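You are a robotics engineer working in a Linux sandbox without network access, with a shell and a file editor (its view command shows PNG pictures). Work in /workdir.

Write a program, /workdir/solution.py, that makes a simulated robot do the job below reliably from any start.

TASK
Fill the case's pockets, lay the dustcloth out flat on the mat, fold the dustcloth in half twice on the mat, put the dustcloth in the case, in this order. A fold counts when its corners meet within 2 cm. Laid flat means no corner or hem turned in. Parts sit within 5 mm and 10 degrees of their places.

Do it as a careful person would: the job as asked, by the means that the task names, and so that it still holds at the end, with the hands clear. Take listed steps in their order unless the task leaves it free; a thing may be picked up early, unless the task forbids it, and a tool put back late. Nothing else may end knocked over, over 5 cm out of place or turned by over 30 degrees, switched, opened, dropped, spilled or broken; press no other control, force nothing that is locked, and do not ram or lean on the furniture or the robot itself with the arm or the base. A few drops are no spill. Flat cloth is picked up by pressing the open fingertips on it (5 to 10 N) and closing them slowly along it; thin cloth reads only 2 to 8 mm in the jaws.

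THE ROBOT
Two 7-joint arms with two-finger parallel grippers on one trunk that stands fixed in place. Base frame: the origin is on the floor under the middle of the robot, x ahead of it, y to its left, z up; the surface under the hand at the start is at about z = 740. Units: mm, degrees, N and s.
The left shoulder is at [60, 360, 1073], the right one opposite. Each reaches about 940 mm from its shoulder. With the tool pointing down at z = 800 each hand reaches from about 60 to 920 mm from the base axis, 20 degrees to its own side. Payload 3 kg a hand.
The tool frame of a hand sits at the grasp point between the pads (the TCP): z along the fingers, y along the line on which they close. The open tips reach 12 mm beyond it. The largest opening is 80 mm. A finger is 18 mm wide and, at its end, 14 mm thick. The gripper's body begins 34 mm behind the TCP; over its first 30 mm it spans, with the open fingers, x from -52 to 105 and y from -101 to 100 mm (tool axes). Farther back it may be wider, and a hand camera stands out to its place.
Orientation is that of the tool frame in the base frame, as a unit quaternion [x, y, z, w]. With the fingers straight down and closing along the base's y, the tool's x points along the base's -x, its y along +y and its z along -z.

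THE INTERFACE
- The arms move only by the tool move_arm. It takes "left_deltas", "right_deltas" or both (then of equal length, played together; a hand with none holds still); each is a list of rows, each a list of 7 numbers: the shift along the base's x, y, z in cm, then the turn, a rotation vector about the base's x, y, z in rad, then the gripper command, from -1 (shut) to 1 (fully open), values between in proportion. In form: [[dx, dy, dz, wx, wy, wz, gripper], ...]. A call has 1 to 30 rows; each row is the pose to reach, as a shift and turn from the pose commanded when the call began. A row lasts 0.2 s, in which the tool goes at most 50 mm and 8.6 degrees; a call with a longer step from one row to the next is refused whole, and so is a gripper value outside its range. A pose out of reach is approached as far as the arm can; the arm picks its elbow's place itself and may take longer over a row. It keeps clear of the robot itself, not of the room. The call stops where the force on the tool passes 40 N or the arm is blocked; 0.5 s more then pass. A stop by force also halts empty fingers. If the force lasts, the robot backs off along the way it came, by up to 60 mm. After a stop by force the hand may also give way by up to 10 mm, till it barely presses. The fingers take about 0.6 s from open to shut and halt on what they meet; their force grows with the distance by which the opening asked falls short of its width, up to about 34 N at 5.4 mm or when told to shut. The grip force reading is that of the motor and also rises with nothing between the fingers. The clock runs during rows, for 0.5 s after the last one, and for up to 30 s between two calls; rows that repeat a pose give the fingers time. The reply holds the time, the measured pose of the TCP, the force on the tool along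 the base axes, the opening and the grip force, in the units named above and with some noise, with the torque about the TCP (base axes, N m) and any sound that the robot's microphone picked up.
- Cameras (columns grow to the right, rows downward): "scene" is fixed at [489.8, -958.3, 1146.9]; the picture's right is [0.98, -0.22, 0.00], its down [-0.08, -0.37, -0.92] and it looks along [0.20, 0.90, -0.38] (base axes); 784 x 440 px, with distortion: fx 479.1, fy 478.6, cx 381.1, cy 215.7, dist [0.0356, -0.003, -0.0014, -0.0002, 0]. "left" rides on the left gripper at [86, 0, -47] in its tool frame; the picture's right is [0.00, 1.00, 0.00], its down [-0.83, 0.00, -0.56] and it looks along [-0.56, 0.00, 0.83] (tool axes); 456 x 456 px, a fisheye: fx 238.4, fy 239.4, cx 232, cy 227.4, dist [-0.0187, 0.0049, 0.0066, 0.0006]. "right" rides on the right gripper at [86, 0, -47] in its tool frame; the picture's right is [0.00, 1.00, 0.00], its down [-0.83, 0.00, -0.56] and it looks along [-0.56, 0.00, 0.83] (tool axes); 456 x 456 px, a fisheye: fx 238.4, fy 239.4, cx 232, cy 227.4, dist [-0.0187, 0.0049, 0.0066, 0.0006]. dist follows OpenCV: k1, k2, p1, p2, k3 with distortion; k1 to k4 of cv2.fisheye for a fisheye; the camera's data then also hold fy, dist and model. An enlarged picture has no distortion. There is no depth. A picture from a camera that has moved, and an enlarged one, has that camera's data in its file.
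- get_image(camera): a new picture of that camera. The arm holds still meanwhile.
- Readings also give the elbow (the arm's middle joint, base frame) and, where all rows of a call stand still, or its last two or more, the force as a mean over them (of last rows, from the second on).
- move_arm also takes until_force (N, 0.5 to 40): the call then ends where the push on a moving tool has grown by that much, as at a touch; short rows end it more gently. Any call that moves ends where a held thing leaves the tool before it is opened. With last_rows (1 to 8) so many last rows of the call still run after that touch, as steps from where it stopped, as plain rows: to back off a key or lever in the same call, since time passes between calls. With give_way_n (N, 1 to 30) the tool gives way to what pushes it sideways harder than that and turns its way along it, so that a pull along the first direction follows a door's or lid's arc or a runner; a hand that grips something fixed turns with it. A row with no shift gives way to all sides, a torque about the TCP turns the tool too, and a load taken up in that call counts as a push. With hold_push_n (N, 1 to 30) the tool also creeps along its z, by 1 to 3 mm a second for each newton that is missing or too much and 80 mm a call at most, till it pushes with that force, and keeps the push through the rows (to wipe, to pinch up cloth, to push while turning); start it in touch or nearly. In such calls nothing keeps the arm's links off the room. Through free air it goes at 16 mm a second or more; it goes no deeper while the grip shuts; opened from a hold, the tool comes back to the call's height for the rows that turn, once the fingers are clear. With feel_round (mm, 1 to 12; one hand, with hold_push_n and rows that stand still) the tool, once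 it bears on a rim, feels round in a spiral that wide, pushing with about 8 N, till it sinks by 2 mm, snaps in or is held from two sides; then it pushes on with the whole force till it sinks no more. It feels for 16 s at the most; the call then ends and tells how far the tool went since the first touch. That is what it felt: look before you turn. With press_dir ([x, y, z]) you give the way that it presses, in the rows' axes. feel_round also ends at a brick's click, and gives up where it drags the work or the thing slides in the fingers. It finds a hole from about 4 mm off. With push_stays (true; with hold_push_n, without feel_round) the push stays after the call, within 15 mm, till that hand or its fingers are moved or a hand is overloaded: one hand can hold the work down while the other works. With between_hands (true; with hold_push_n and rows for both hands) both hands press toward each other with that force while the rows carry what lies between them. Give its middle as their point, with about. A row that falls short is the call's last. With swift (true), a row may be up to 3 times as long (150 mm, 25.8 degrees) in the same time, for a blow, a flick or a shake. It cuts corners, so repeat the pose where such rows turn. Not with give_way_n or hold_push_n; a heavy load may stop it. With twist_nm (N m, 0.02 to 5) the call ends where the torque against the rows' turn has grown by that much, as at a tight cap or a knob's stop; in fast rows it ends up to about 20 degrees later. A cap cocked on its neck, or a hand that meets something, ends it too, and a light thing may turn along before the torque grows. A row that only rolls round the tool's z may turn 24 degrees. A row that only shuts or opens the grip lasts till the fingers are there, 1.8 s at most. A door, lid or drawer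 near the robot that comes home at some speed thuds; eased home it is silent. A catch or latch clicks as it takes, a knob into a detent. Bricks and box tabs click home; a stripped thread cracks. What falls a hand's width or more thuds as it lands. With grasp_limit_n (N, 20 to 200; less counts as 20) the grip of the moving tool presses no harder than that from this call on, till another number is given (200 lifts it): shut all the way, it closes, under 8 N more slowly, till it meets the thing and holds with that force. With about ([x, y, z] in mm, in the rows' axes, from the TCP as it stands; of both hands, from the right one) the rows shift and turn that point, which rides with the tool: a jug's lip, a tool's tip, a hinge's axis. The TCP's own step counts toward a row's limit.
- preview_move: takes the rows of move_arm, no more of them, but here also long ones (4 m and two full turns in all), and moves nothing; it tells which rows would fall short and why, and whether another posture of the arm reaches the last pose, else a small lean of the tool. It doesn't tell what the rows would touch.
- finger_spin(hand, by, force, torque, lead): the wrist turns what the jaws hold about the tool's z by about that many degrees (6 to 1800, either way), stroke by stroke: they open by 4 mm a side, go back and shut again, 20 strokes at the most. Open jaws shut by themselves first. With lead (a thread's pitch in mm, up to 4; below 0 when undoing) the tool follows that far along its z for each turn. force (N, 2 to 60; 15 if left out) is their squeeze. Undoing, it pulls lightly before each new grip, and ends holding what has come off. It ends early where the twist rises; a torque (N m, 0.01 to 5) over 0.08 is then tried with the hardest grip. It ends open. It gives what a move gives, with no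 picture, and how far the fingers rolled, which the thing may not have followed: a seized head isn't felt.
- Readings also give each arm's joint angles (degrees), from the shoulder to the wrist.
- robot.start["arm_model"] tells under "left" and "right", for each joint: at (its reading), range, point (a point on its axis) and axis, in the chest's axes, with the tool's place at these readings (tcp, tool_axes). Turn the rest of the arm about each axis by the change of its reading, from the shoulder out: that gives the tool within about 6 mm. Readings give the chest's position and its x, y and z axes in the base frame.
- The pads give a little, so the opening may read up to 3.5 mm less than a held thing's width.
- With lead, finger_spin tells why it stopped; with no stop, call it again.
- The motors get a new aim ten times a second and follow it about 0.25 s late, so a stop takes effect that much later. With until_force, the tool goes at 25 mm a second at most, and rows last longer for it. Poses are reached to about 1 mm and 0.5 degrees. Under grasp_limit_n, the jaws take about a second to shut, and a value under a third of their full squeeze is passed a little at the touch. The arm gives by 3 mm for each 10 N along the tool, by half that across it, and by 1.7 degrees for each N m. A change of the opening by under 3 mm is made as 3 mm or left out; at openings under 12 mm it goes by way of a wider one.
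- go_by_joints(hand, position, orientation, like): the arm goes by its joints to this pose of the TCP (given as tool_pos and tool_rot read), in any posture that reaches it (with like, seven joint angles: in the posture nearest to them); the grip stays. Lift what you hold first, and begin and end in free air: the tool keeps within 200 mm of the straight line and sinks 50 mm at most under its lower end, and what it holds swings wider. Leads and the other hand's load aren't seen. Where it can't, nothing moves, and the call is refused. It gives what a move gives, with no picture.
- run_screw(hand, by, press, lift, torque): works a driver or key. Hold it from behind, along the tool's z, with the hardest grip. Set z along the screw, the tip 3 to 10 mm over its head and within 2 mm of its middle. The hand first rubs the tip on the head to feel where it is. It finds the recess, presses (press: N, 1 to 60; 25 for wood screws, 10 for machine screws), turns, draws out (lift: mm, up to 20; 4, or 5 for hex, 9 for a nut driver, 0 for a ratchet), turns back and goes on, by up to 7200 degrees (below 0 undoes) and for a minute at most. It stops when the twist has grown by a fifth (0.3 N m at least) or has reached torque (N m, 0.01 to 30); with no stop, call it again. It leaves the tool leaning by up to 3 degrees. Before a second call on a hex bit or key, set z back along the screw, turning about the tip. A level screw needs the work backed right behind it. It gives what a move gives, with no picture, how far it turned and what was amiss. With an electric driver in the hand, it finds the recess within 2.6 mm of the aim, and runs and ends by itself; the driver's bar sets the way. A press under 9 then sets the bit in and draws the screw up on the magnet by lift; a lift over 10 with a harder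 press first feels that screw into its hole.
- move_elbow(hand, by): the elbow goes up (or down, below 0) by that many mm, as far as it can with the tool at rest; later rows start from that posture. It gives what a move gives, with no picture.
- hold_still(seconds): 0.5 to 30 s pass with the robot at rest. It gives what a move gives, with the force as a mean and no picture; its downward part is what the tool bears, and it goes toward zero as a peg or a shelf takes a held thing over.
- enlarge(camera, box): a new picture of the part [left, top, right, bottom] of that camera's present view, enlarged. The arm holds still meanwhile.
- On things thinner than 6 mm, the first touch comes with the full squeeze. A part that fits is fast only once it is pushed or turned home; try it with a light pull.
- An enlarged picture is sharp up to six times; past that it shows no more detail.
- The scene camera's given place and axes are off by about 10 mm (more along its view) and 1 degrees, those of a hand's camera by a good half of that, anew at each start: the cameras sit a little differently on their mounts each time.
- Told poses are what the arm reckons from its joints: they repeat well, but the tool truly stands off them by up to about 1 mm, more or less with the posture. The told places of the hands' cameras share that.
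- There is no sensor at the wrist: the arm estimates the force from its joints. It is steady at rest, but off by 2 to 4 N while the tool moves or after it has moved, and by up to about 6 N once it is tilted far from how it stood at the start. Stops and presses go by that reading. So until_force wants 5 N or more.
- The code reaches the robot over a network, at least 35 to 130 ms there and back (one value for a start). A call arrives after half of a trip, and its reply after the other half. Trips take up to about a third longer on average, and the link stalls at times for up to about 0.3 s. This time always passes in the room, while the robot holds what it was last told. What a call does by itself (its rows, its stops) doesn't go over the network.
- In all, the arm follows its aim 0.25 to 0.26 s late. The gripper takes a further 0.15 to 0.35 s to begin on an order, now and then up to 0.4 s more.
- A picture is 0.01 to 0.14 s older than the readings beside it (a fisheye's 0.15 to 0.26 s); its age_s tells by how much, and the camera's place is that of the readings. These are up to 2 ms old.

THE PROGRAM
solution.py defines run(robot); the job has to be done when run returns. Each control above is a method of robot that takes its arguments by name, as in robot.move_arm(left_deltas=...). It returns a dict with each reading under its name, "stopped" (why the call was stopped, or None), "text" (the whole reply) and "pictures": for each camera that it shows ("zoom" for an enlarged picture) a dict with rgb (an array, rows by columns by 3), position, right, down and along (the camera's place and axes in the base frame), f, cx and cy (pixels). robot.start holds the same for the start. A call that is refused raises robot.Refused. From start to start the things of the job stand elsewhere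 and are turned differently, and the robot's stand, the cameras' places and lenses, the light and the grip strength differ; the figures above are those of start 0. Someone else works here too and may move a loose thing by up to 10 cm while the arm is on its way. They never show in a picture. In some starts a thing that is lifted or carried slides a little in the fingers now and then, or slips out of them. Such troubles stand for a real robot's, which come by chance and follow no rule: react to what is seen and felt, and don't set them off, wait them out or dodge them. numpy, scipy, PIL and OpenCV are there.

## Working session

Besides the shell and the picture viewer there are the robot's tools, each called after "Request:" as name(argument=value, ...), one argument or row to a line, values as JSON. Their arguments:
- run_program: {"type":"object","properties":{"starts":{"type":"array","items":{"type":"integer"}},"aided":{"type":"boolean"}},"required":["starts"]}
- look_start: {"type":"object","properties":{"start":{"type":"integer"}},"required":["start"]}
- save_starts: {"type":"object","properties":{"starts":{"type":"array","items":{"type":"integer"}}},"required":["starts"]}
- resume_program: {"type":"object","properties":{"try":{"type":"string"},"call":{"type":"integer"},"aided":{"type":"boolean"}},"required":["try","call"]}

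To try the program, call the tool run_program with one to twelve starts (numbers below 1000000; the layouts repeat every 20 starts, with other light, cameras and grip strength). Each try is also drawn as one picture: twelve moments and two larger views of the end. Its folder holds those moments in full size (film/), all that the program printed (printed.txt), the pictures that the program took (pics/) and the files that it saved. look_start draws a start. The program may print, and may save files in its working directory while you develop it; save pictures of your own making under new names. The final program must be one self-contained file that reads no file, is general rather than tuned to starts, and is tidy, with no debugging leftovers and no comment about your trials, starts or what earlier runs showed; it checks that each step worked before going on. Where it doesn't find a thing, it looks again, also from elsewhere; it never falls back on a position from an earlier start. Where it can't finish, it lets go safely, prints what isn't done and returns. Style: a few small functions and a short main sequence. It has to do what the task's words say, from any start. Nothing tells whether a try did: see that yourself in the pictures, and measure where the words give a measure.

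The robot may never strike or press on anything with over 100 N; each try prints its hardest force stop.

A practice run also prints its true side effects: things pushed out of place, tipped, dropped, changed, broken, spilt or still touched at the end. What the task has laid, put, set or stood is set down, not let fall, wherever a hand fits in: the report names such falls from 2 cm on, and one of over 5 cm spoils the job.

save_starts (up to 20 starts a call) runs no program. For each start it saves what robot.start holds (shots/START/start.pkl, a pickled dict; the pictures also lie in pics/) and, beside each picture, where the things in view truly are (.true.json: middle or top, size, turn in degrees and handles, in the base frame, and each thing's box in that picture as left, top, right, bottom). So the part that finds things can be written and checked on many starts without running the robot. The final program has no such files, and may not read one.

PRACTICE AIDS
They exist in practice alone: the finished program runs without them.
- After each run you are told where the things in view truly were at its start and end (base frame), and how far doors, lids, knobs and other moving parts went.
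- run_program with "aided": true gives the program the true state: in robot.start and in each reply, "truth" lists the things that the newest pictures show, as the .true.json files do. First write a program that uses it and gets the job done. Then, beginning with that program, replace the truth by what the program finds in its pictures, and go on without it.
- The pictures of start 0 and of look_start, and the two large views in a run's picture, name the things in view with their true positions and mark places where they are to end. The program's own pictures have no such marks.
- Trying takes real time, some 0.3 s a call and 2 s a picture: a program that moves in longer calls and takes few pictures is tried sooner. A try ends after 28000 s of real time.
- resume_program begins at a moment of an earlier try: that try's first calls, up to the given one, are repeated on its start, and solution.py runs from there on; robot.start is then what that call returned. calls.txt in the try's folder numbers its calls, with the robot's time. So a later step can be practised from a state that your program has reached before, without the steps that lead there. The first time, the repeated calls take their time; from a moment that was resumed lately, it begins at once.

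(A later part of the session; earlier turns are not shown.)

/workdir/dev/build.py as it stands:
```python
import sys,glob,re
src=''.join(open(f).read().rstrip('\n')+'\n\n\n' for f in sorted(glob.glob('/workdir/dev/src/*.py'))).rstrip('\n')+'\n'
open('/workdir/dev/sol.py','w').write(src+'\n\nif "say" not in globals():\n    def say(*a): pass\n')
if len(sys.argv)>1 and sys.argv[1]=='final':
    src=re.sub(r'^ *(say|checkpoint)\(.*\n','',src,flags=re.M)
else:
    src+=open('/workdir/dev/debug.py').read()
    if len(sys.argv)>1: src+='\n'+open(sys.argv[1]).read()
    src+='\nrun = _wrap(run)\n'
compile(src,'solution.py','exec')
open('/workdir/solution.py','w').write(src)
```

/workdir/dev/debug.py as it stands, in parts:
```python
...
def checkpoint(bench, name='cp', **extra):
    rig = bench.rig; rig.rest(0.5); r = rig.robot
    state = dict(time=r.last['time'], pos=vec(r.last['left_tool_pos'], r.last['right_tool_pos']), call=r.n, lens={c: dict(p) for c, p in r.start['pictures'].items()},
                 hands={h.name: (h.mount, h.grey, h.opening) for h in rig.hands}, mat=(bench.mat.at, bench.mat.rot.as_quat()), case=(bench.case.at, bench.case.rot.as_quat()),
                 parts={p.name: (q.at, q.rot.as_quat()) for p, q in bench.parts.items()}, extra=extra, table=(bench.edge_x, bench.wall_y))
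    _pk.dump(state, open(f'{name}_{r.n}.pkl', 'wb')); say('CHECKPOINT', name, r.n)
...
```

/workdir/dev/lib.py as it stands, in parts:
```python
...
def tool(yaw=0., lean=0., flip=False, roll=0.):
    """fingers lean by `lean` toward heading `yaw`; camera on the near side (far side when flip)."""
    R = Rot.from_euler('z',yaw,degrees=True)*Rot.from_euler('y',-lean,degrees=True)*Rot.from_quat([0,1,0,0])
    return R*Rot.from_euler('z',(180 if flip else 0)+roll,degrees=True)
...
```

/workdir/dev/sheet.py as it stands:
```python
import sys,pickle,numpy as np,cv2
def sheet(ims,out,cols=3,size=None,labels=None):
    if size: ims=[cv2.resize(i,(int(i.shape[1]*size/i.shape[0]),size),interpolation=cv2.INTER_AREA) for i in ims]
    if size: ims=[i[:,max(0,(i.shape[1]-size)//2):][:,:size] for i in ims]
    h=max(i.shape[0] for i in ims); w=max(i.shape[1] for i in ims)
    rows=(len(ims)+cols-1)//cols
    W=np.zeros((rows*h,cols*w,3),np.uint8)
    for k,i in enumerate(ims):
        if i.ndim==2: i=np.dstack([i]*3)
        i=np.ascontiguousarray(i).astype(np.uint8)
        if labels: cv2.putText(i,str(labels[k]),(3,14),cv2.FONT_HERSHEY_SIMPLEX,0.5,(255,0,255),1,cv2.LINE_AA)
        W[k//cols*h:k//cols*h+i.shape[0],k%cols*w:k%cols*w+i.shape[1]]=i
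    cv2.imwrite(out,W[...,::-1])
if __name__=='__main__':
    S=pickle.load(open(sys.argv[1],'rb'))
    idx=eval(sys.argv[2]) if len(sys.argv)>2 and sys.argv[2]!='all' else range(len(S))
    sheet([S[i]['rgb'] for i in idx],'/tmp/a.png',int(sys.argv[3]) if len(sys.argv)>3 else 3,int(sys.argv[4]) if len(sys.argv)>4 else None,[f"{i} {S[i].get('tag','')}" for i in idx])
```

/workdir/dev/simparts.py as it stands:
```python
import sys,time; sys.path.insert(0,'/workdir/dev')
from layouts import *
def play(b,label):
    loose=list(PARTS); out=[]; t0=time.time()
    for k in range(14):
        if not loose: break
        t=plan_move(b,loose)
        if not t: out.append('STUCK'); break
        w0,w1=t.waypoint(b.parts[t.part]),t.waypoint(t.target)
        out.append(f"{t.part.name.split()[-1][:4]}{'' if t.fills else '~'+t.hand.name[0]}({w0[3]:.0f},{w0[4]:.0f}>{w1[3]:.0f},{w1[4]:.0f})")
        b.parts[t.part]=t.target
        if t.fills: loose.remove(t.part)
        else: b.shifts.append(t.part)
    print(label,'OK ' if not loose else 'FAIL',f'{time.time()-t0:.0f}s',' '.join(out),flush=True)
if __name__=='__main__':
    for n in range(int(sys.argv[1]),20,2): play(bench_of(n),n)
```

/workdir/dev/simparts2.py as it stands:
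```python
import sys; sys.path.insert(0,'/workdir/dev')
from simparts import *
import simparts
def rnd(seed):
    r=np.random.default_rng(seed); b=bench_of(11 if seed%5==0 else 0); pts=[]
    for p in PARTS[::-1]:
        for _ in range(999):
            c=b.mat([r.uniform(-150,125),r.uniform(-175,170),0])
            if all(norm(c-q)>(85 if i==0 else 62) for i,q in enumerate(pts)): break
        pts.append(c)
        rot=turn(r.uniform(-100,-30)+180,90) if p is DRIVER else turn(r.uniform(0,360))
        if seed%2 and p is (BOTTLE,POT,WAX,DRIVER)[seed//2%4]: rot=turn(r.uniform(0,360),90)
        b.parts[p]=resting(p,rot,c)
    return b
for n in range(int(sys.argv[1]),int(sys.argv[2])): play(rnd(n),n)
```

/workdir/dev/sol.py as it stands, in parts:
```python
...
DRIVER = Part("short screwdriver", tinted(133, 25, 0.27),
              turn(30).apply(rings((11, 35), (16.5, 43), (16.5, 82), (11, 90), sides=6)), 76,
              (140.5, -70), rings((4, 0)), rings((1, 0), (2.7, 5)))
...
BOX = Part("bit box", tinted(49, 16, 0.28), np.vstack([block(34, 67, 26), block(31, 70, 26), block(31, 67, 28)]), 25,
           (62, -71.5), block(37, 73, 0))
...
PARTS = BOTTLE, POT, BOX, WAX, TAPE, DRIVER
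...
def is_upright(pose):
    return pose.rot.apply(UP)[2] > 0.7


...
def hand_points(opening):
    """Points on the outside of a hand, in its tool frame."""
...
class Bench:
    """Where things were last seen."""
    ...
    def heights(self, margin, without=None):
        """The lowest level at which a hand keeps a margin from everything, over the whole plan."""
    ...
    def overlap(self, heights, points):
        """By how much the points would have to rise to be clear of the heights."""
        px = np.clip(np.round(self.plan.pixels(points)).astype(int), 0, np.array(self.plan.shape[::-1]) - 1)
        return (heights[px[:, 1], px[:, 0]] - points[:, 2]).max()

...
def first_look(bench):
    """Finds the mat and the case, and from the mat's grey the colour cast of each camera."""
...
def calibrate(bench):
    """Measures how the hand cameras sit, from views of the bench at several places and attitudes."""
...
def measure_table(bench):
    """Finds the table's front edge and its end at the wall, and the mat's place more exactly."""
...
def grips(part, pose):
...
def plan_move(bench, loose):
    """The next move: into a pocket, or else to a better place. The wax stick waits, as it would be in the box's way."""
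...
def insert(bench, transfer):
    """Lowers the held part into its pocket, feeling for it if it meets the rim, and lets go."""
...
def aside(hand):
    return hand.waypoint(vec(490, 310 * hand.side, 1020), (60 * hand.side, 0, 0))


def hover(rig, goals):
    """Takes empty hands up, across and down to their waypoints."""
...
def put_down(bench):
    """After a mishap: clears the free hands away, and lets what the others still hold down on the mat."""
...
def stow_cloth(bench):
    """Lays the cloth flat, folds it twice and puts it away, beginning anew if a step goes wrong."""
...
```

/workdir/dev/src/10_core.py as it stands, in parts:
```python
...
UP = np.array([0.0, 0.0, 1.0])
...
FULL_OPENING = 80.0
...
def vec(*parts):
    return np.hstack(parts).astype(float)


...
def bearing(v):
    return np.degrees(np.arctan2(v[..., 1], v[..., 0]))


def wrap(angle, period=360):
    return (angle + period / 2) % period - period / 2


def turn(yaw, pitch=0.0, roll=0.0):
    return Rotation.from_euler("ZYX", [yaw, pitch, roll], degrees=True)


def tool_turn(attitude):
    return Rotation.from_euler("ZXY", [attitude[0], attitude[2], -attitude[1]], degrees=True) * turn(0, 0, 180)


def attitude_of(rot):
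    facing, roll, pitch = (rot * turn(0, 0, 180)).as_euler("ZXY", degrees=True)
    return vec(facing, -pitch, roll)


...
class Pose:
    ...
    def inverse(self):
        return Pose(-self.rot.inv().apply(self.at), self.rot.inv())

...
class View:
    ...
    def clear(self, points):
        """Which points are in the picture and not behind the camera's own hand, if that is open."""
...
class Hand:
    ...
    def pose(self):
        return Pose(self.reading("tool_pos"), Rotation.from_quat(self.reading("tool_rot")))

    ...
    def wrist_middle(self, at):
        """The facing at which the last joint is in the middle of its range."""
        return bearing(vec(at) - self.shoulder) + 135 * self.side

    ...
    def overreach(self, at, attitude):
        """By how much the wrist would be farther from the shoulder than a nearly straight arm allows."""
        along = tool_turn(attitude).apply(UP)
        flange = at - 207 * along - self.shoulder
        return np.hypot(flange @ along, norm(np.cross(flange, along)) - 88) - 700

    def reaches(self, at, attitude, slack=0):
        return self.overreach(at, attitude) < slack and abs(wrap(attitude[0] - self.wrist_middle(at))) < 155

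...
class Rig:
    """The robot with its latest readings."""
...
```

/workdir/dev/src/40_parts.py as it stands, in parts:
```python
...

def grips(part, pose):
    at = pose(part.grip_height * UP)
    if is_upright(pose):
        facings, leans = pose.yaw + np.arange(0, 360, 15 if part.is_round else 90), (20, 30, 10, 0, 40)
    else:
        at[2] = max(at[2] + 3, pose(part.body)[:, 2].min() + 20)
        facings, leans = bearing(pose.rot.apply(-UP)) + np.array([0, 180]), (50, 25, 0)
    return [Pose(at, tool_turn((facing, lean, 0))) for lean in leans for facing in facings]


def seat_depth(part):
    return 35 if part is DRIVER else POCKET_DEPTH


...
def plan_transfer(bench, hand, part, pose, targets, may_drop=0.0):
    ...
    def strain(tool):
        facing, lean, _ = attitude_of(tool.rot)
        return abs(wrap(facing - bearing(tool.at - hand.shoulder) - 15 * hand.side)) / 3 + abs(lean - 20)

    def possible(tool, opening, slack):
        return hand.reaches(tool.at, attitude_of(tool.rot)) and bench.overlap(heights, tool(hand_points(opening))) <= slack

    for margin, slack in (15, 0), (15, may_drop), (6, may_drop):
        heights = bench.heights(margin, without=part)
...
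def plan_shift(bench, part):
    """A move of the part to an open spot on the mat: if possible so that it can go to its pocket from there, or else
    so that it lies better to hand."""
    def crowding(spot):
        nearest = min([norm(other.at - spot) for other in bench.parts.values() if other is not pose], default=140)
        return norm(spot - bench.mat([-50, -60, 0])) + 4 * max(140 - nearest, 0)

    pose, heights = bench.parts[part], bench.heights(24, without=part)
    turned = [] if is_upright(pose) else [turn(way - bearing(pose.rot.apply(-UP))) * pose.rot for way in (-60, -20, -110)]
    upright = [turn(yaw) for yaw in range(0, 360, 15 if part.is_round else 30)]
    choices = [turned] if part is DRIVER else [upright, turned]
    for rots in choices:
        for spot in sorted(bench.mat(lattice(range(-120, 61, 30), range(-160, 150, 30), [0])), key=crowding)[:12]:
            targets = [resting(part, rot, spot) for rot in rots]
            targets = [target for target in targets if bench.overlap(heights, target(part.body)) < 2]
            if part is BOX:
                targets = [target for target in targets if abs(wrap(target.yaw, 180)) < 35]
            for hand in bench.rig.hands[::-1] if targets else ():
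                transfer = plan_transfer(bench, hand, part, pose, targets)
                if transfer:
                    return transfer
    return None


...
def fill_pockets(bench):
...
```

```bash
cd /workdir; cat > /tmp/d2.py <<'E'
import sys; sys.argv=['',0,0]; sys.path.insert(0,'/workdir/dev')
from simparts2 import *
for n in (9,11,12,13,21,27,35,37,41,45,46,47):
    b=rnd(n); loose=list(PARTS)
    for k in range(9):
        t=plan_move(b,loose)
        if not t: break
        b.parts[t.part]=t.target
        if t.fills: loose.remove(t.part)
        else: b.shifts.append(t.part)
    for p in loose:
        q=b.parts[p]; H=b.heights(6,p); res=[]
        for g in grips(p,q):
            a=attitude_of(g.rot); w=np.ptp((g.inverse()*q)(p.body)[:,1])
            res.append((round(a[0]),round(a[1]),[int(h.overreach(g.at,a)) for h in b.rig.hands],[int(wrap(a[0]-h.wrist_middle(g.at))) for h in b.rig.hands],int(b.overlap(H,g(hand_points(min(80,w+22)))))))
        print(n,p.name,q(p.body).mean(0)-[0,b.mat.at[1]+50,0],is_upright(q),sorted(res,key=lambda r:max(min(r[2]),r[4]))[:4])
E
timeout 550 python3 /tmp/d2.py | cut -c1-260
```

```text
9 short screwdriver [ 834.3 -126.   756.3] False [(-58, 50, [-5, 12], [-162, 56], -1), (-58, 25, [19, 5], [-162, 56], -4), (-58, 0, [80, 14], [-162, 56], -7), (122, 0, [80, 14], [17, -123], -7)]
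11 grease pot [632.9  46.9 765. ] False [(4, 25, [-183, -137], [-101, 103], 3), (4, 50, [-204, -159], [-101, 103], 8), (-176, 25, [-52, -1], [78, -76], 17), (4, 0, [-130, -81], [-101, 103], 18)]
11 short screwdriver [630.4 -52.7 756.3] False [(-58, 50, [-204, -95], [-158, 43], 31), (122, 25, [-43, -125], [21, -136], 41), (-58, 0, [-128, -131], [-158, 43], 42), (122, 0, [-128, -131], [21, -136], 42)]
12 bit box [ 831.  -224.   755.3] True [(-75, 20, [138, 0], [-172, 49], -9), (-75, 10, [159, 0], [-172, 49], 0), (105, 0, [184, 1], [7, -130], -12), (-75, 30, [121, 3], [-172, 49], -9)]
12 wax stick [ 685. -120.  783.] True [(-30, 0, [3, -113], [-127, 83], -37), (-15, 0, [3, -113], [-112, 98], -37), (0, 0, [3, -113], [-97, 113], -37), (15, 0, [3, -113], [-82, 128], -37)]
12 short screwdriver [775.    0.  756.3] False [(-60, 0, [-27, 18], [-170, 44], -7), (120, 0, [-27, 18], [9, -135], -7), (-60, 25, [-81, 27], [-170, 44], -4), (-60, 50, [-104, 48], [-170, 44], -1)]
13 wax stick [ 763.8 -224.1  752.5] False [(-5, 25, [82, -117], [-101, 118], 3), (175, 0, [140, -54], [78, -61], 5), (-5, 0, [140, -54], [-101, 118], 5), (-5, 50, [55, -135], [-101, 118], 20)]
21 bit box [ 868.  -152.7  755.3] True [(37, 30, [149, -18], [-65, 158], -9), (37, 40, [146, -30], [-65, 158], -9), (37, 20, [155, 0], [-65, 158], -9), (-53, 40, [87, 21], [-155, 68], -9)]
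21 wax stick [ 685. -120.  783.] True [(150, 0, [3, -113], [52, -96], -37), (165, 0, [3, -113], [67, -81], -37), (180, 0, [3, -113], [82, -66], -37), (-165, 0, [3, -113], [97, -51], -37)]
21 short screwdriver [809.8 -16.  756.3] False [(-50, 25, [-55, 22], [-160, 56], -4), (-50, 50, [-78, 29], [-160, 56], -1), (-50, 0, [5, 31], [-160, 56], -7), (130, 0, [5, 31], [19, -123], -7)]
27 grease pot [806.9 -17.6 765. ] False [(-40, 50, [-30, 3], [-147, 71], 21), (-40, 25, [-7, 13], [-147, 71], 21), (140, 0, [59, 41], [32, -108], 18), (-40, 0, [59, 41], [-147, 71], 18)]
27 short screwdriver [ 786.9 -116.7  756.3] False [(88, 25, [105, -17], [-16, -159], -4), (88, 50, [160, -23], [-16, -159], -1), (-92, 0, [59, 7], [163, 20], -3), (88, 0, [59, 7], [-16, -159], -3)]
35 grease pot [ 864.2 -101.5  765. ] False [(16, 50, [24, 11], [-95, 126], -1), (16, 25, [49, 34], [-95, 126], -10), (-164, 0, [103, 103], [84, -53], -13), (16, 0, [103, 103], [-95, 126], -13)]
35 tape roll [ 855.4 -191.6  754.5] True [(60, 40, [148, -10], [-45, 176], -2), (60, 30, [141, 0], [-45, 176], -7), (30, 20, [104, 2], [-75, 146], -1), (15, 30, [76, -17], [-90, 131], 4)]
37 wax stick [ 864.7 -202.8  752.5] False [(39, 25, [184, -13], [-61, 162], 15), (-141, 0, [202, 46], [118, -17], -7), (39, 0, [202, 46], [-61, 162], -7), (39, 50, [182, -38], [-61, 162], 51)]
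41 short screwdriver [857.4  39.9 756.3] False [(-91, 50, [42, 245], [151, 13], 0), (-91, 25, [42, 189], [151, 13], -4), (-91, 0, [59, 139], [151, 13], -7), (89, 0, [59, 139], [-28, -166], -7)]
45 wax stick [860.1 -63.3 752.5] False [(-49, 50, [2, 98], [-161, 60], -1), (-49, 25, [28, 98], [-161, 60], -4), (131, 0, [90, 114], [18, -119], -7), (-49, 0, [90, 114], [-161, 60], -7)]
46 short screwdriver [ 844.  -198.4  756.3] False [(99, 25, [204, 22], [-3, -141], -4), (-81, 0, [140, 24], [176, 38], -7), (99, 0, [140, 24], [-3, -141], -7), (99, 50, [272, 33], [-3, -141], 23)]
47 short screwdriver [799.   35.  756.3] False [(37, 50, [5, 23], [-77, 143], -1), (37, 25, [20, 46], [-77, 143], -4), (-143, 0, [56, 114], [102, -36], -7), (37, 0, [56, 114], [-77, 143], -7)]
```

```bash
cd /workdir; python3 - <<'E'
p='dev/src/40_parts.py'; s=open(p).read()
a=s.index("def grips("); b=s.index("def seat_depth(")
s=s[:a]+'''def grips(part, pose):
    """The tool poses from which the part can be gripped where it stands or lies."""
    at = pose(part.grip_height * UP)
    if is_upright(pose):
        facings = pose.yaw + np.arange(0, 360, 15 if part.is_round else 90)
        return [Pose(at, tool_turn((facing, lean, 0))) for lean in (20, 30, 10, 0, 40) for facing in facings]
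    at[2] = max(at[2] + 3, pose(part.body)[:, 2].min() + 20)
    return [Pose(at + abs(roll) / 4 * UP, tool_turn((bearing(pose.rot.apply(-UP)) + way, lean, roll)))
            for lean in (50, 35, 20, 0) for way in (0, 180) for roll in ((0, 15, -15) if lean < 50 else (0,))]


'''+s[b:]
s=s.replace('''        facing, lean, _ = attitude_of(tool.rot)
        return abs(wrap(facing - bearing(tool.at - hand.shoulder) - 15 * hand.side)) / 3 + abs(lean - 20)''','''        facing, lean, roll = attitude_of(tool.rot)
        return abs(wrap(facing - bearing(tool.at - hand.shoulder) - 15 * hand.side)) / 3 + abs(lean - 20) + 5 * abs(roll)''')
s=s.replace('''        return hand.reaches(tool.at, attitude_of(tool.rot)) and bench.overlap(heights, tool(hand_points(opening))) <= slack

    for margin, slack in (15, 0), (15, may_drop), (6, may_drop):''','''        return (hand.reaches(tool.at, attitude_of(tool.rot), stretch)
                and bench.overlap(heights, tool(hand_points(opening))) <= slack)

    for margin, slack, stretch in (15, 0, 0), (15, may_drop, 0), (6, may_drop, 10):''')
s=s.replace('''    upright = [turn(yaw) for yaw in range(0, 360, 15 if part.is_round else 30)]''','''    upright = [turn(yaw) for yaw in range(0, 360, 15) if part.is_round or abs(wrap(yaw, 180)) < 35]''')
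s=s.replace('''            if part is BOX:
                targets = [target for target in targets if abs(wrap(target.yaw, 180)) < 35]
''','')
s=s.replace('''    choices = [turned] if part is DRIVER else [upright, turned]
    for rots in choices:''','''    for rots in [turned] if part is DRIVER else [upright, turned]:''')
s=s.replace('''    turned = [] if is_upright(pose) else [turn(way - bearing(pose.rot.apply(-UP))) * pose.rot for way in (-60, -20, -110)]''','''    turned = [] if is_upright(pose) else [turn(way - bearing(pose.rot.apply(-UP))) * pose.rot for way in (-45, -20, -70, -110)]''')
open(p,'w').write(s)
E
cat > dev/src/80_main.py <<'E'
# ---------------------------------------------------------------- the job

def withdraw(bench):
    """Lets go of whatever is still held, low down, and takes the hands clear."""
    rig = bench.rig
    if bench.cloth:
        put_down(bench)
    with suppress(Mishap):
        hover(rig, {hand: vec(aside(hand)[:6], FULL_OPENING) for hand in rig.hands})


def run(robot):
    bench = Bench(Rig(robot))
    undone = "the pockets are not filled and the dustcloth is not stowed"
    try:
        first_look(bench)
        calibrate(bench)
        measure_table(bench)
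        checkpoint(bench, "cpa")
        fill_pockets(bench)
        checkpoint(bench, "cpb")
        undone = "the dustcloth is not folded and in the case"
        stow_cloth(bench)
    except (Trouble, Mishap) as trouble:
        print(f"Not done: {undone} ({trouble}).")
    withdraw(bench)
E
python3 dev/build.py; (timeout 500 python3 dev/simparts2.py 0 24 > /tmp/o0 2>&1 & timeout 500 python3 dev/simparts2.py 24 48 > /tmp/o1 2>&1; wait); grep -h FAIL /tmp/o0 /tmp/o1 | sed 's/([^)]*)//g' | cut -c1-200; (timeout 500 python3 dev/simparts.py 0 > /tmp/o0 2>&1 & timeout 500 python3 dev/simparts.py 1 > /tmp/o1 2>&1; wait); sort -n /tmp/o0 /tmp/o1 | grep "~\|FAIL" | cut -c1-220
```

```text
21 FAIL 16s bott pot roll stic~r scre~r scre stic~r stic~r stic~r stic~r stic~r stic~r stic~r stic~r
35 FAIL 5s bott roll scre box~l box stic STUCK
37 FAIL 6s bott pot box roll scre~l scre STUCK
41 FAIL 4s pot box stic roll bott~l bott STUCK
45 FAIL 8s bott pot box roll~l roll scre~r scre STUCK
47 FAIL 2s bott pot box stic roll STUCK
3 OK  2s bott(24,20>-15,20) pot(-3,20>-30,20) box(-17,20>-90,20) stic(0,20>-30,20) roll(10,20>-30,20) scre~r(-92,-0>-20,-0) scre(-20,50>-130,-40)
9 OK  4s bott(-34,20>-15,20) pot(25,30>-30,30) roll(10,20>-15,20) stic~r(-4,20>0,20) box(-16,20>-90,20) stic(0,20>-30,20) scre~r(-85,-0>-20,-0) scre(-20,50>-130,-40)
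10 OK  2s bott(0,20>-15,20) pot(9,20>-30,20) box(-7,20>-90,20) stic(13,20>-30,20) roll(44,20>-30,20) scre~r(-66,20>-20,20) scre(-20,50>-130,-40)
11 OK  2s bott(23,40>-15,40) pot(-33,30>-30,30) box(19,20>-90,20) roll(23,20>-0,20) stic~l(-3,20>-15,20) stic(45,20>-30,20) scre~r(-82,20>-20,20) scre(-20,50>-120,-40)
12 OK  2s bott(-33,20>-15,20) pot(24,30>-30,30) box(-59,20>0,20) stic(5,20>-30,20) scre(-74,35>-115,-55) roll~l(-3,30>-15,30) roll(15,20>-30,20)
13 OK  2s bott(-3,20>-15,20) pot(4,20>-30,20) roll(21,20>-15,20) box~l(-27,40>60,40) box(-30,20>-0,20) stic(9,20>-30,20) scre(-54,50>-130,-40)
17 OK  4s bott(-33,20>-15,20) pot(14,20>-30,20) roll(4,20>-15,20) stic~r(1,20>-0,20) box(-119,20>0,20) stic(-0,20>-30,20) scre~r(-91,20>-20,20) scre(-20,50>-130,-40)
18 OK  5s bott(24,20>-15,20) pot(2,20>-30,20) roll(1,20>-15,20) stic~r(17,30>15,30) box(-11,20>0,20) stic(15,20>-30,20) scre~r(-96,20>-20,20) scre(-20,50>-130,-40)
```

Request:
run_program(
  starts=[0,1,2,5],
  aided=true,
)

```text
start 0: the program ran to its end; ended at 1419 s after 739 calls; force stops 3, the hardest at 40 N; side effects: none; picture: runs/110_start0/film.png
truly, at the start (base frame, mm): grease pot middle [825.0, -180.0, 763.0], turned -66.0 degrees; thread lock bottle middle [665.0, -59.0, 782.0], turned 81.0 degrees; tape roll middle [706.0, 16.0, 754.0], turned 122.0 degrees; wax stick middle [729.0, -178.0, 773.0], turned 35.0 degrees; bit box middle [864.0, -99.0, 756.0], turned 4.0 degrees; short screwdriver middle [653.0, -189.0, 756.0], turned -157.0 degrees; dustcloth middle [688.0, 324.0, 758.0], its own corners [[596.0, 329.0, 741.0], [684.0, 242.0, 741.0], [751.0, 237.0, 741.0], [733.0, 454.0, 741.0]], 28% lying open; mat top [745.0, -50.0, 742.0], turned -90.0 degrees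; case top [676.0, -410.0, 744.0], turned -90.0 degrees; blue kit case middle [750.0, -410.0, 763.0], turned -90.0 degrees
truly, at the end (base frame, mm): grease pot middle [888.0, -327.0, 793.0], turned -126.0 degrees; thread lock bottle middle [894.0, -399.0, 812.0], turned 63.0 degrees; tape roll middle [814.0, -333.0, 784.0], turned 82.0 degrees; wax stick middle [813.0, -405.0, 803.0], turned 5.0 degrees; bit box middle [812.0, -481.0, 786.0], turned -90.0 degrees; short screwdriver middle [891.0, -481.0, 794.0], turned 140.0 degrees; dustcloth middle [607.0, -27.0, 746.0], its own corners [[564.0, -206.0, 746.0], [566.0, 136.0, 745.0], [757.0, 130.0, 743.0], [676.0, -182.0, 743.0]], 67% lying open; mat top [745.0, -50.0, 742.0], turned -90.0 degrees; case top [676.0, -410.0, 744.0], turned -90.0 degrees; blue kit case middle [750.0, -410.0, 763.0], turned -90.0 degrees
Not done: the dustcloth is not folded and in the case (the dustcloth could not be laid flat).

start 1: the program ran to its end; ended at 1494 s after 736 calls; force stops 2, the hardest at 40 N; side effects: none; picture: runs/110_start1/film.png
truly, at the start (base frame, mm): grease pot middle [800.0, -145.0, 763.0], turned 154.0 degrees; thread lock bottle middle [725.0, -9.0, 782.0], turned 126.0 degrees; tape roll middle [704.0, 90.0, 754.0], turned -142.0 degrees; wax stick middle [707.0, -184.0, 773.0], turned 174.0 degrees; bit box middle [843.0, -47.0, 756.0], turned 106.0 degrees; short screwdriver middle [674.0, -93.0, 756.0], turned -121.0 degrees; dustcloth middle [698.0, 334.0, 760.0], its own corners [[600.0, 328.0, 741.0], [695.0, 259.0, 741.0], [737.0, 260.0, 741.0], [759.0, 448.0, 741.0]], 27% lying open; mat top [745.0, -50.0, 742.0], turned -90.0 degrees; case top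 [676.0, -410.0, 744.0], turned -90.0 degrees
truly, at the end (base frame, mm): grease pot middle [888.0, -326.0, 793.0], turned 128.0 degrees; thread lock bottle middle [894.0, -399.0, 812.0], turned 102.0 degrees; tape roll middle [814.0, -333.0, 784.0], turned 163.0 degrees; wax stick middle [814.0, -404.0, 803.0], turned 139.0 degrees; bit box middle [813.0, -483.0, 786.0], turned 90.0 degrees; short screwdriver middle [892.0, -481.0, 794.0], turned 134.0 degrees; dustcloth middle [609.0, -44.0, 749.0], its own corners [[667.0, -222.0, 749.0], [702.0, 93.0, 743.0], [584.0, 122.0, 748.0], [574.0, -174.0, 745.0]], 49% lying open; mat top [745.0, -50.0, 742.0], turned -90.0 degrees; case top [676.0, -410.0, 744.0], turned -90.0 degrees; blue kit case middle [750.0, -410.0, 763.0], turned -90.0 degrees
Not done: the dustcloth is not folded and in the case (the dustcloth could not be laid flat).

start 2: the program crashed; ended at 631 s after 377 calls; force stops 0; side effects: none; picture: runs/110_start2/film.png
truly, at the start (base frame, mm): grease pot middle [569.0, -9.0, 763.0], turned -73.0 degrees; thread lock bottle middle [814.0, -138.0, 782.0], turned 134.0 degrees; tape roll middle [686.0, 84.0, 754.0], turned 114.0 degrees; wax stick middle [644.0, -12.0, 773.0], turned -165.0 degrees; bit box middle [802.0, 19.0, 756.0], turned 44.0 degrees; short screwdriver middle [641.0, -147.0, 756.0], turned -140.0 degrees; dustcloth middle [740.0, 330.0, 760.0], its own corners [[664.0, 384.0, 742.0], [701.0, 263.0, 742.0], [727.0, 242.0, 749.0], [851.0, 407.0, 741.0]], 25% lying open; mat top [745.0, -50.0, 742.0], turned -90.0 degrees; case top [676.0, -410.0, 744.0], turned -90.0 degrees; blue kit case middle [750.0, -410.0, 763.0], turned -90.0 degrees
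truly, at the end (base frame, mm): grease pot middle [895.0, -324.0, 793.0], turned -123.0 degrees; thread lock bottle middle [901.0, -396.0, 812.0], turned 120.0 degrees; tape roll middle [820.0, -330.0, 784.0], turned 69.0 degrees; wax stick middle [819.0, -401.0, 803.0], turned 154.0 degrees; bit box middle [820.0, -480.0, 786.0], turned -91.0 degrees; short screwdriver middle [896.0, -479.0, 794.0], turned 135.0 degrees; dustcloth middle [566.0, -31.0, 713.0], its own corners [[678.0, 145.0, 743.0], [675.0, -208.0, 745.0], [517.0, -191.0, 595.0], [546.0, 102.0, 745.0]], 56% lying open; mat top [745.0, -50.0, 742.0], turned -90.0 degrees; case top [682.0, -405.0, 744.0], turned -91.0 degrees
Traceback (most recent call last):
  File "solution.py", line 1661, in run
    try: fn(rec)
         ~~^^^^^
  File "solution.py", line 1613, in run
    stow_cloth(bench)
    ~~~~~~~~~~^^^^^^^
  File "solution.py", line 1576, in stow_cloth
    pose = lay_flat(bench)
  File "solution.py", line 1417, in lay_flat
    lay_by_hem(bench, *hem)
    ~~~~~~~~~~^^^^^^^^^^^^^
  File "solution.py", line 1401, in lay_by_hem
    slide(bench, [cloth.farthest(45), cloth.farthest(-45)], hem_corners(flat_place(bench), 1), -25)
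    ~~~~~^^^^^^^^^^^^^^^^^^^^^^^^^^^^^^^^^^^^^^^^^^^^^^^^^^^^^^^^^^^^^^^^^^^^^^^^^^^^^^^^^^^^^^^^^^
  File "solution.py", line 1364, in slide
    rig, start, end = bench.rig, pressing(corners), pressing(goals)
                                 ~~~~~~~~^^^^^^^^^
  File "solution.py", line 1362, in pressing
    for hand, point in zip(rig.hands, points)}
                           ^^^
NameError: cannot access free variable 'rig' where it is not associated with a value in enclosing scope. Did you mean: 'Rig'?

start 5: the program ran to its end; ended at 1381 s after 751 calls; force stops 7, the hardest at 40 N; side effects: none; picture: runs/110_start5/film.png
truly, at the start (base frame, mm): grease pot middle [825.0, -181.0, 763.0], turned 37.0 degrees; thread lock bottle middle [814.0, -59.0, 782.0], turned 137.0 degrees; tape roll middle [739.0, -116.0, 754.0], turned -124.0 degrees; wax stick middle [650.0, 56.0, 773.0], turned -39.0 degrees; bit box middle [764.0, 38.0, 756.0], turned 165.0 degrees; short screwdriver middle [652.0, -92.0, 756.0], turned -166.0 degrees; dustcloth middle [678.0, 293.0, 761.0], its own corners [[592.0, 311.0, 741.0], [665.0, 205.0, 741.0], [695.0, 200.0, 741.0], [727.0, 407.0, 763.0]], 22% lying open; mat top [745.0, -50.0, 742.0], turned -90.0 degrees; case top [676.0, -410.0, 744.0], turned -90.0 degrees
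truly, at the end (base frame, mm): grease pot middle [889.0, -326.0, 793.0], turned 11.0 degrees; thread lock bottle middle [895.0, -398.0, 812.0], turned 110.0 degrees; tape roll middle [815.0, -332.0, 784.0], turned -142.0 degrees; wax stick middle [815.0, -403.0, 803.0], turned -89.0 degrees; bit box middle [814.0, -483.0, 786.0], turned 90.0 degrees; short screwdriver middle [895.0, -479.0, 794.0], turned 141.0 degrees; dustcloth middle [629.0, 138.0, 755.0], its own corners [[662.0, 329.0, 747.0], [600.0, 95.0, 747.0], [621.0, 7.0, 743.0], [670.0, 107.0, 743.0]], 29% lying open; mat top [745.0, -50.0, 742.0], turned -90.0 degrees; case top [677.0, -411.0, 744.0], turned -90.0 degrees; blue kit case middle [751.0, -410.0, 763.0], turned -90.0 degrees
Not done: the dustcloth is not folded and in the case (the dustcloth could not be laid flat).
```

```bash
cd /workdir; cat > dev/cl.sh <<'E'
#!/bin/bash
# cloth part of a log
sed -n '/CHECKPOINT cpb\|restored/,$p' /workdir/runs/$1/log.txt | grep -v "^\[[0-9]* t[0-9.]*\] \(find\|pocket\)" | head -${2:-80} | cut -c1-${3:-200}
E
chmod +x dev/cl.sh; dev/cl.sh 110_start0 110
```

```text
[257 t337.6] CHECKPOINT cpb 257
[258 t338.6] elbow left [-24.6 -31.4  26.4 145.1  15.2  64.3  -8.8]
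[259 t339.6] elbow left [-14.3 -29.4  17.1 145.3   9.5  63.1  -4.1]
[260 t340.5] elbow left [-14.3 -29.4  17.2 145.3   9.6  63.1  -4.1]
[264 t348.1] cloth [703.5 332.6 743. ] 29 ([[596, 329, 741], [684, 242, 741], [751, 237, 741], [733, 454, 741]], 0.28, [124, 180, 185, 67, 218, 218])
[264 t348.1] flat? 277.7 [605.6 428.7 743. ] 13.4 304.4
[265 t349.7] grasp ('left', array([632., 337., 172.,   0.]))
[266 t350.6] elbow left [  -3.     4.    14.   123.4   -8.3   33.4 -163.1]
[267 t351.4] elbow left [  -3.     4.    14.   123.4   -8.3   33.4 -163.1]
[268 t352.2] elbow left [  -3.     4.    14.   123.4   -8.3   33.4 -163.1]
[273 t374.8] shut ('left', 2.8)
[281 t393.8] cloth [640.  197.9 743. ] 23 ([[627, 331, 741], [618, 104, 745], [576, 60, 749], [673, 180, 741]], 0.22, [227, 276, 158, 61, 94, 155])
[281 t393.8] tail [ 568.6   66.4 -131.3  251.2] [ 561.7  158.3 -178.6  172.8]
[283 t398.0] elbow right [  15.1   13.6   15.1  109.9  -20.1   41.1 -137.6]
[284 t398.8] elbow right [  15.1   13.6   15.1  109.9  -20.1   41.1 -137.6]
[285 t399.7] elbow right [  15.1   13.6   15.1  109.9  -20.1   41.1 -137.6]
[286 t402.6] grasp ('left', array([ 589.,   90., -131.,    0.]))
[291 t417.3] shut ('left', 2.5)
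[300 t438.1] cloth [664.2 112.3 743. ] 32 ([[698, -16, 743], [645, 86, 743], [660, 326, 795], [613, 14, 747]], 0.3, [115, 348, 90, 246, 79, 319])
[300 t438.1] tail [704.7 -53.  -52.1 355.3] [ 609.8  -15.8 -147.7  319.3]
[302 t442.4] elbow right [  15.    13.5   15.3  110.2  -20.6   40.6 -136.8]
[303 t443.2] elbow right [  15.    13.5   15.3  110.2  -20.6   40.6 -136.8]
[304 t444.1] elbow right [  15.    13.5   15.3  110.2  -20.6   40.6 -136.8]
[305 t447.0] grasp ('left', array([686., -29., -32.,   0.]))
[306 t447.9] elbow left [ 23.3  27.2 -18.  115.3  12.6  39.6 -92.4]
[307 t448.7] elbow left [ 23.3  27.2 -18.  115.3  12.6  39.6 -92.4]
[308 t449.6] elbow left [ 23.3  27.2 -18.  115.3  12.6  39.6 -92.4]
[313 t464.2] shut ('left', 2.5)
[322 t484.5] cloth [638.9 156.3 743. ] 27 ([[664, 295, 761], [690, 39, 759], [576, 15, 751], [714, 238, 745]], 0.26, [257, 294, 77, 117, 201, 262])
[322 t484.5] tail [ 577.6   17.  -148.5  294.4] [686.5  42.5 -35.4 258.3]
[324 t488.8] elbow right [  15.2   13.6   15.   109.8  -20.5   41.3 -137. ]
[325 t489.6] elbow right [  15.2   13.6   15.   109.8  -20.5   41.3 -137. ]
[326 t490.5] elbow right [  15.2   13.6   15.   109.8  -20.5   41.3 -137. ]
[330 t495.5] cloth [642.9 156.6 743. ] 28 ([[687, 297, 741], [690, 39, 759], [576, 15, 751], [716, 237, 748]], 0.28, [259, 303, 67, 117, 200, 262])
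[330 t495.5] flat? 285.0 [514.1 178.8 743. ] 87.3 183.9
[330 t495.5] hem [649.3 343.9] [690.   34.6] 0.6 312.0 1 True
[330 t495.5] hem [649.3 343.9] [577.   12.3] 0.4 339.5 0 True
[331 t497.3] grasp ('left', array([ 604.,   27., -151.,    0.]))
[337 t515.2] shut ('left', 2.5)
[346 t535.3] cloth [639.1 111.4 743. ] 36 ([[648, -80, 749], [639, 89, 744], [663, 327, 793], [608, 49, 752]], 0.35, [169, 410, 135, 244, 51, 286])
[346 t535.3] tail [646.3 -79.7 -87.3 380. ] [ 693.8   18.8 -109.3  283.4]
[346 t535.3] grasp ('right', array([645., -49., -87.,   0.]))
[347 t536.7] elbow right [  15.3   13.5   14.9  109.9  -20.4   40.8 -137.1]
[348 t537.5] elbow right [  15.3   13.5   14.9  109.9  -20.4   40.8 -137.1]
[349 t538.3] elbow right [  15.3   13.5   14.9  109.9  -20.4   40.8 -137.1]
[354 t552.2] shut ('right', 2.2)
[357 t563.6] stretch 349.5 417.0 2.5 2.2
[363 t577.2] elbow right [  23.6   26.4   23.7   91.7  -30.9   52.9 -119.8]
[364 t578.1] elbow right [  23.6   26.4   23.7   91.7  -30.9   52.9 -119.8]
[365 t578.9] elbow right [  23.6   26.4   23.7   91.7  -30.9   52.9 -119.8]
[366 t579.7] elbow left [  24.6  -16.7  -17.6  144.    -6.5   52.3 -108.1]
[367 t580.6] elbow left [  24.6  -16.7  -17.6  144.    -6.5   52.3 -108.1]
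[368 t581.4] elbow left [  24.6  -16.7  -17.6  144.    -6.5   52.3 -108.1]
[372 t584.2] cloth [638.2  -8.3 743. ] 38 ([[598, -241, 758], [762, 16, 743], [594, 205, 741], [707, -56, 747]], 0.38, [305, 446, 215, 253, 91, 284])
[372 t584.2] flat? 274.6 [536.6  13.5 743. ] 50.5 43.0
[372 t584.2] hem [760.   15.4] [ 592.7 -249.3] 0.8 313.1 1 True
[372 t584.2] grasp ('left', array([729.,  26.,  53.,   0.])) ('right', array([ 581., -221.,  -67.,    0.]))
[373 t585.6] elbow left [  24.6  -16.7  -17.7  144.    -6.5   52.3 -108.6]
[374 t586.5] elbow left [  24.6  -16.7  -17.6  144.    -6.5   52.3 -108.6]
[375 t587.3] elbow left [  24.6  -16.7  -17.6  144.    -6.5   52.3 -108.6]
[376 t588.1] elbow right [  12.    12.1   23.6  112.2  -24.    42.4 -129.5]
[377 t589.0] elbow right [  12.    12.1   23.6  112.2  -24.    42.4 -129.5]
[378 t589.8] elbow right [  12.    12.1   23.6  112.2  -24.    42.4 -129.5]
   [stop] 382 stopped in row 8 (right hand): the force on the tool passed its limit  [0.1, 1.1, 0.3] [-1.2, -1.2, 1.3] [730.2, 24.9, 755.7] [337.9, 207.0, 1151.0] [30.2, 61.6, -5.3, 69.3, 6.0, 49.4, -
[382 t601.1] mishap stopped in row 8 (right hand): the force on the tool passed its limit at 40 N (the readings are from after the stop); the commanded pose is now the measured one
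[385 t610.1] elbow right [  7.   21.6  14.3 124.   -9.2  35.3 -84.9]
[386 t611.0] elbow right [  7.   21.6  14.3 124.   -9.1  35.3 -84.9]
[387 t611.8] elbow right [  7.   21.6  14.3 124.   -9.2  35.3 -84.9]
[391 t616.0] cloth [595.3 -34.6 743. ] 27 ([[630, -114, 769], [746, -27, 743], [607, 175, 741], [680, -93, 745]], 0.4, [147, 291, 59, 245, 93, 278])
[391 t616.0] flat? 300.5 [471. -29. 743.] -74.6 48.0
[391 t616.0] hem [603.5 173.7] [ 517.  -136.6] 0.5 322.2 1 True
[391 t616.0] hem [603.5 173.7] [ 573.9 -193.2] 0.6 368.1 0 True
[392 t617.5] elbow right [  11.5   12.2   24.3  112.2  -24.7   42.3 -128.9]
[393 t618.3] elbow right [  11.5   12.2   24.3  112.2  -24.7   42.3 -128.9]
[394 t619.2] elbow right [  11.5   12.2   24.3  112.2  -24.7   42.3 -128.9]
[395 t622.1] grasp ('left', array([ 548., -137.,  180.,    0.]))
[396 t623.0] elbow left [  19.9  -16.5  -13.1  144.2   -4.6   52.1 -109.9]
[397 t623.8] elbow left [  19.9  -16.5  -13.1  144.2   -4.6   52.1 -109.9]
[398 t624.7] elbow left [  19.9  -16.5  -13.1  144.2   -4.6   52.1 -109.9]
   [stop] 402 stopped in row 11 (left hand): the held thing left the tool; the comma [-0.4, 0.2, 2.4] [-1.1, 1.2, -0.8]
[404 t642.5] shut ('left', 2.2)
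[412 t661.1] cloth [655.1 201.  743. ] 24 ([[620, 262, 755], [615, 143, 760], [675, 16, 743], [672, 149, 759]], 0.25, [119, 252, 124, 141, 57, 134])
[412 t661.1] tail [ 673.1   16.1 -104.1  283.9] [ 613.3  151.  -120.9  156.2]
[414 t665.5] elbow right [   9.9   13.8   20.6  110.   -22.5   41.1 -135.5]
[415 t666.3] elbow right [   9.9   13.8   20.6  110.   -22.5   41.1 -135.5]
[416 t667.2] elbow right [   9.9   13.8   20.6  110.   -22.5   41.1 -135.5]
[417 t670.1] grasp ('left', array([ 681.,   46., -104.,    0.]))
   [stop] 421 stopped in row 13 (left hand): the held thing left the tool; the comma [-0.3, 0.7, 0.3] [1.5, 0.3, 0.5]
[423 t693.2] shut ('left', 3.1)
[432 t714.7] cloth [641.3  94.3 743. ] 29 ([[663, -96, 757], [610, 118, 748], [663, 329, 786], [664, 64, 745]], 0.29, [221, 426, 160, 221, 76, 268])
[432 t714.7] tail [ 675.1 -102.  -104.2  402.5] [648.7 322.7  94.6  25.2]
[432 t714.7] grasp ('right', array([ 683.,  -72., -104.,    0.]))
[433 t716.1] elbow right [  10.7   13.9   19.9  109.8  -22.4   41.5 -135.7]
[434 t716.9] elbow right [  10.7   13.9   19.9  109.8  -22.4   41.5 -135.7]
[435 t717.7] elbow right [  10.7   13.9   19.9  109.8  -22.4   41.5 -135.7]
[440 t732.4] shut ('right', 2.5)
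[443 t743.5] stretch 373.6 437.7 3.1 2.5
[446 t752.4] elbow right [  1.2  21.4  10.1 128.9  -7.9  30.5 -72.4]
[447 t753.2] elbow right [  1.2  21.4  10.1 128.9  -7.9  30.5 -72.4]
[448 t754.0] elbow right [  1.2  21.4  10.1 128.9  -7.9  30.5 -72.4]
[449 t755.2] elbow left [ 26.5  23.2  -8.2 125.7   5.8  31.6 -76. ]
[453 t761.4] elbow right [  18.7   24.6   27.4   95.2  -31.3   51.6 -119.8]
[454 t762.3] elbow right [  18.7   24.6   27.4   95.2  -31.3   51.6 -119.8]
[455 t763.1] elbow right [  18.7   24.6   27.4   95.2  -31.3   51.6 -119.8]
[456 t764.0] elbow left [  19.6  -16.4  -12.8  144.1   -4.4   52.  -109.6]
[457 t764.8] elbow left [  19.6  -16.4  -12.8  144.1   -4.4   52.  -109.6]
[458 t765.7] elbow left [  19.6  -16.4  -12.8  144.1   -4.4   52.  -109.6]
[462 t768.5] cloth [610.3 -21.9 743. ] 42 ([[556, -249, 741], [734, -9, 743], [580, 208, 751], [721, -79, 743]], 0.48, [299, 458, 237, 266, 71, 320])
[462 t768.5] flat? 246.3 [526.6   9.8 743. ] 49.7 51.3
[462 t768.5] hem [572.8 211.1] [725. -86.] 1.0 333.8 0 True
```

```bash
cd /workdir; cat > dev/cs.py <<'E'
# zoom shots after a call: cs.py run from cols size [to] [all]
import pickle,sys; sys.path.insert(0,'/workdir/dev')
from sheet import sheet
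ims=[];lab=[]
for run in sys.argv[1].split(','):
    S=pickle.load(open(f'/workdir/runs/{run}/shots.pkl','rb'))
    import glob
    lo=int(sys.argv[2]) if sys.argv[2]!='b' else int(glob.glob(f'/workdir/runs/{run}/cpb_*')[0].split('_')[-1][:-4])
    hi=int(sys.argv[5]) if len(sys.argv)>5 else 9999
    A=[s for s in S if lo<=s['call']<=hi and (len(sys.argv)>6 or s.get('model')!='fisheye')]
    ims+=[s['rgb'] for s in A]; lab+=[f"{run[-7:]} {s['call']}" for s in A]
sheet(ims[:36],'/tmp/a.png',int(sys.argv[3]),int(sys.argv[4]),lab)
E
python3 dev/cs.py 110_start0 b 6 260
```

```text
(no output)
```

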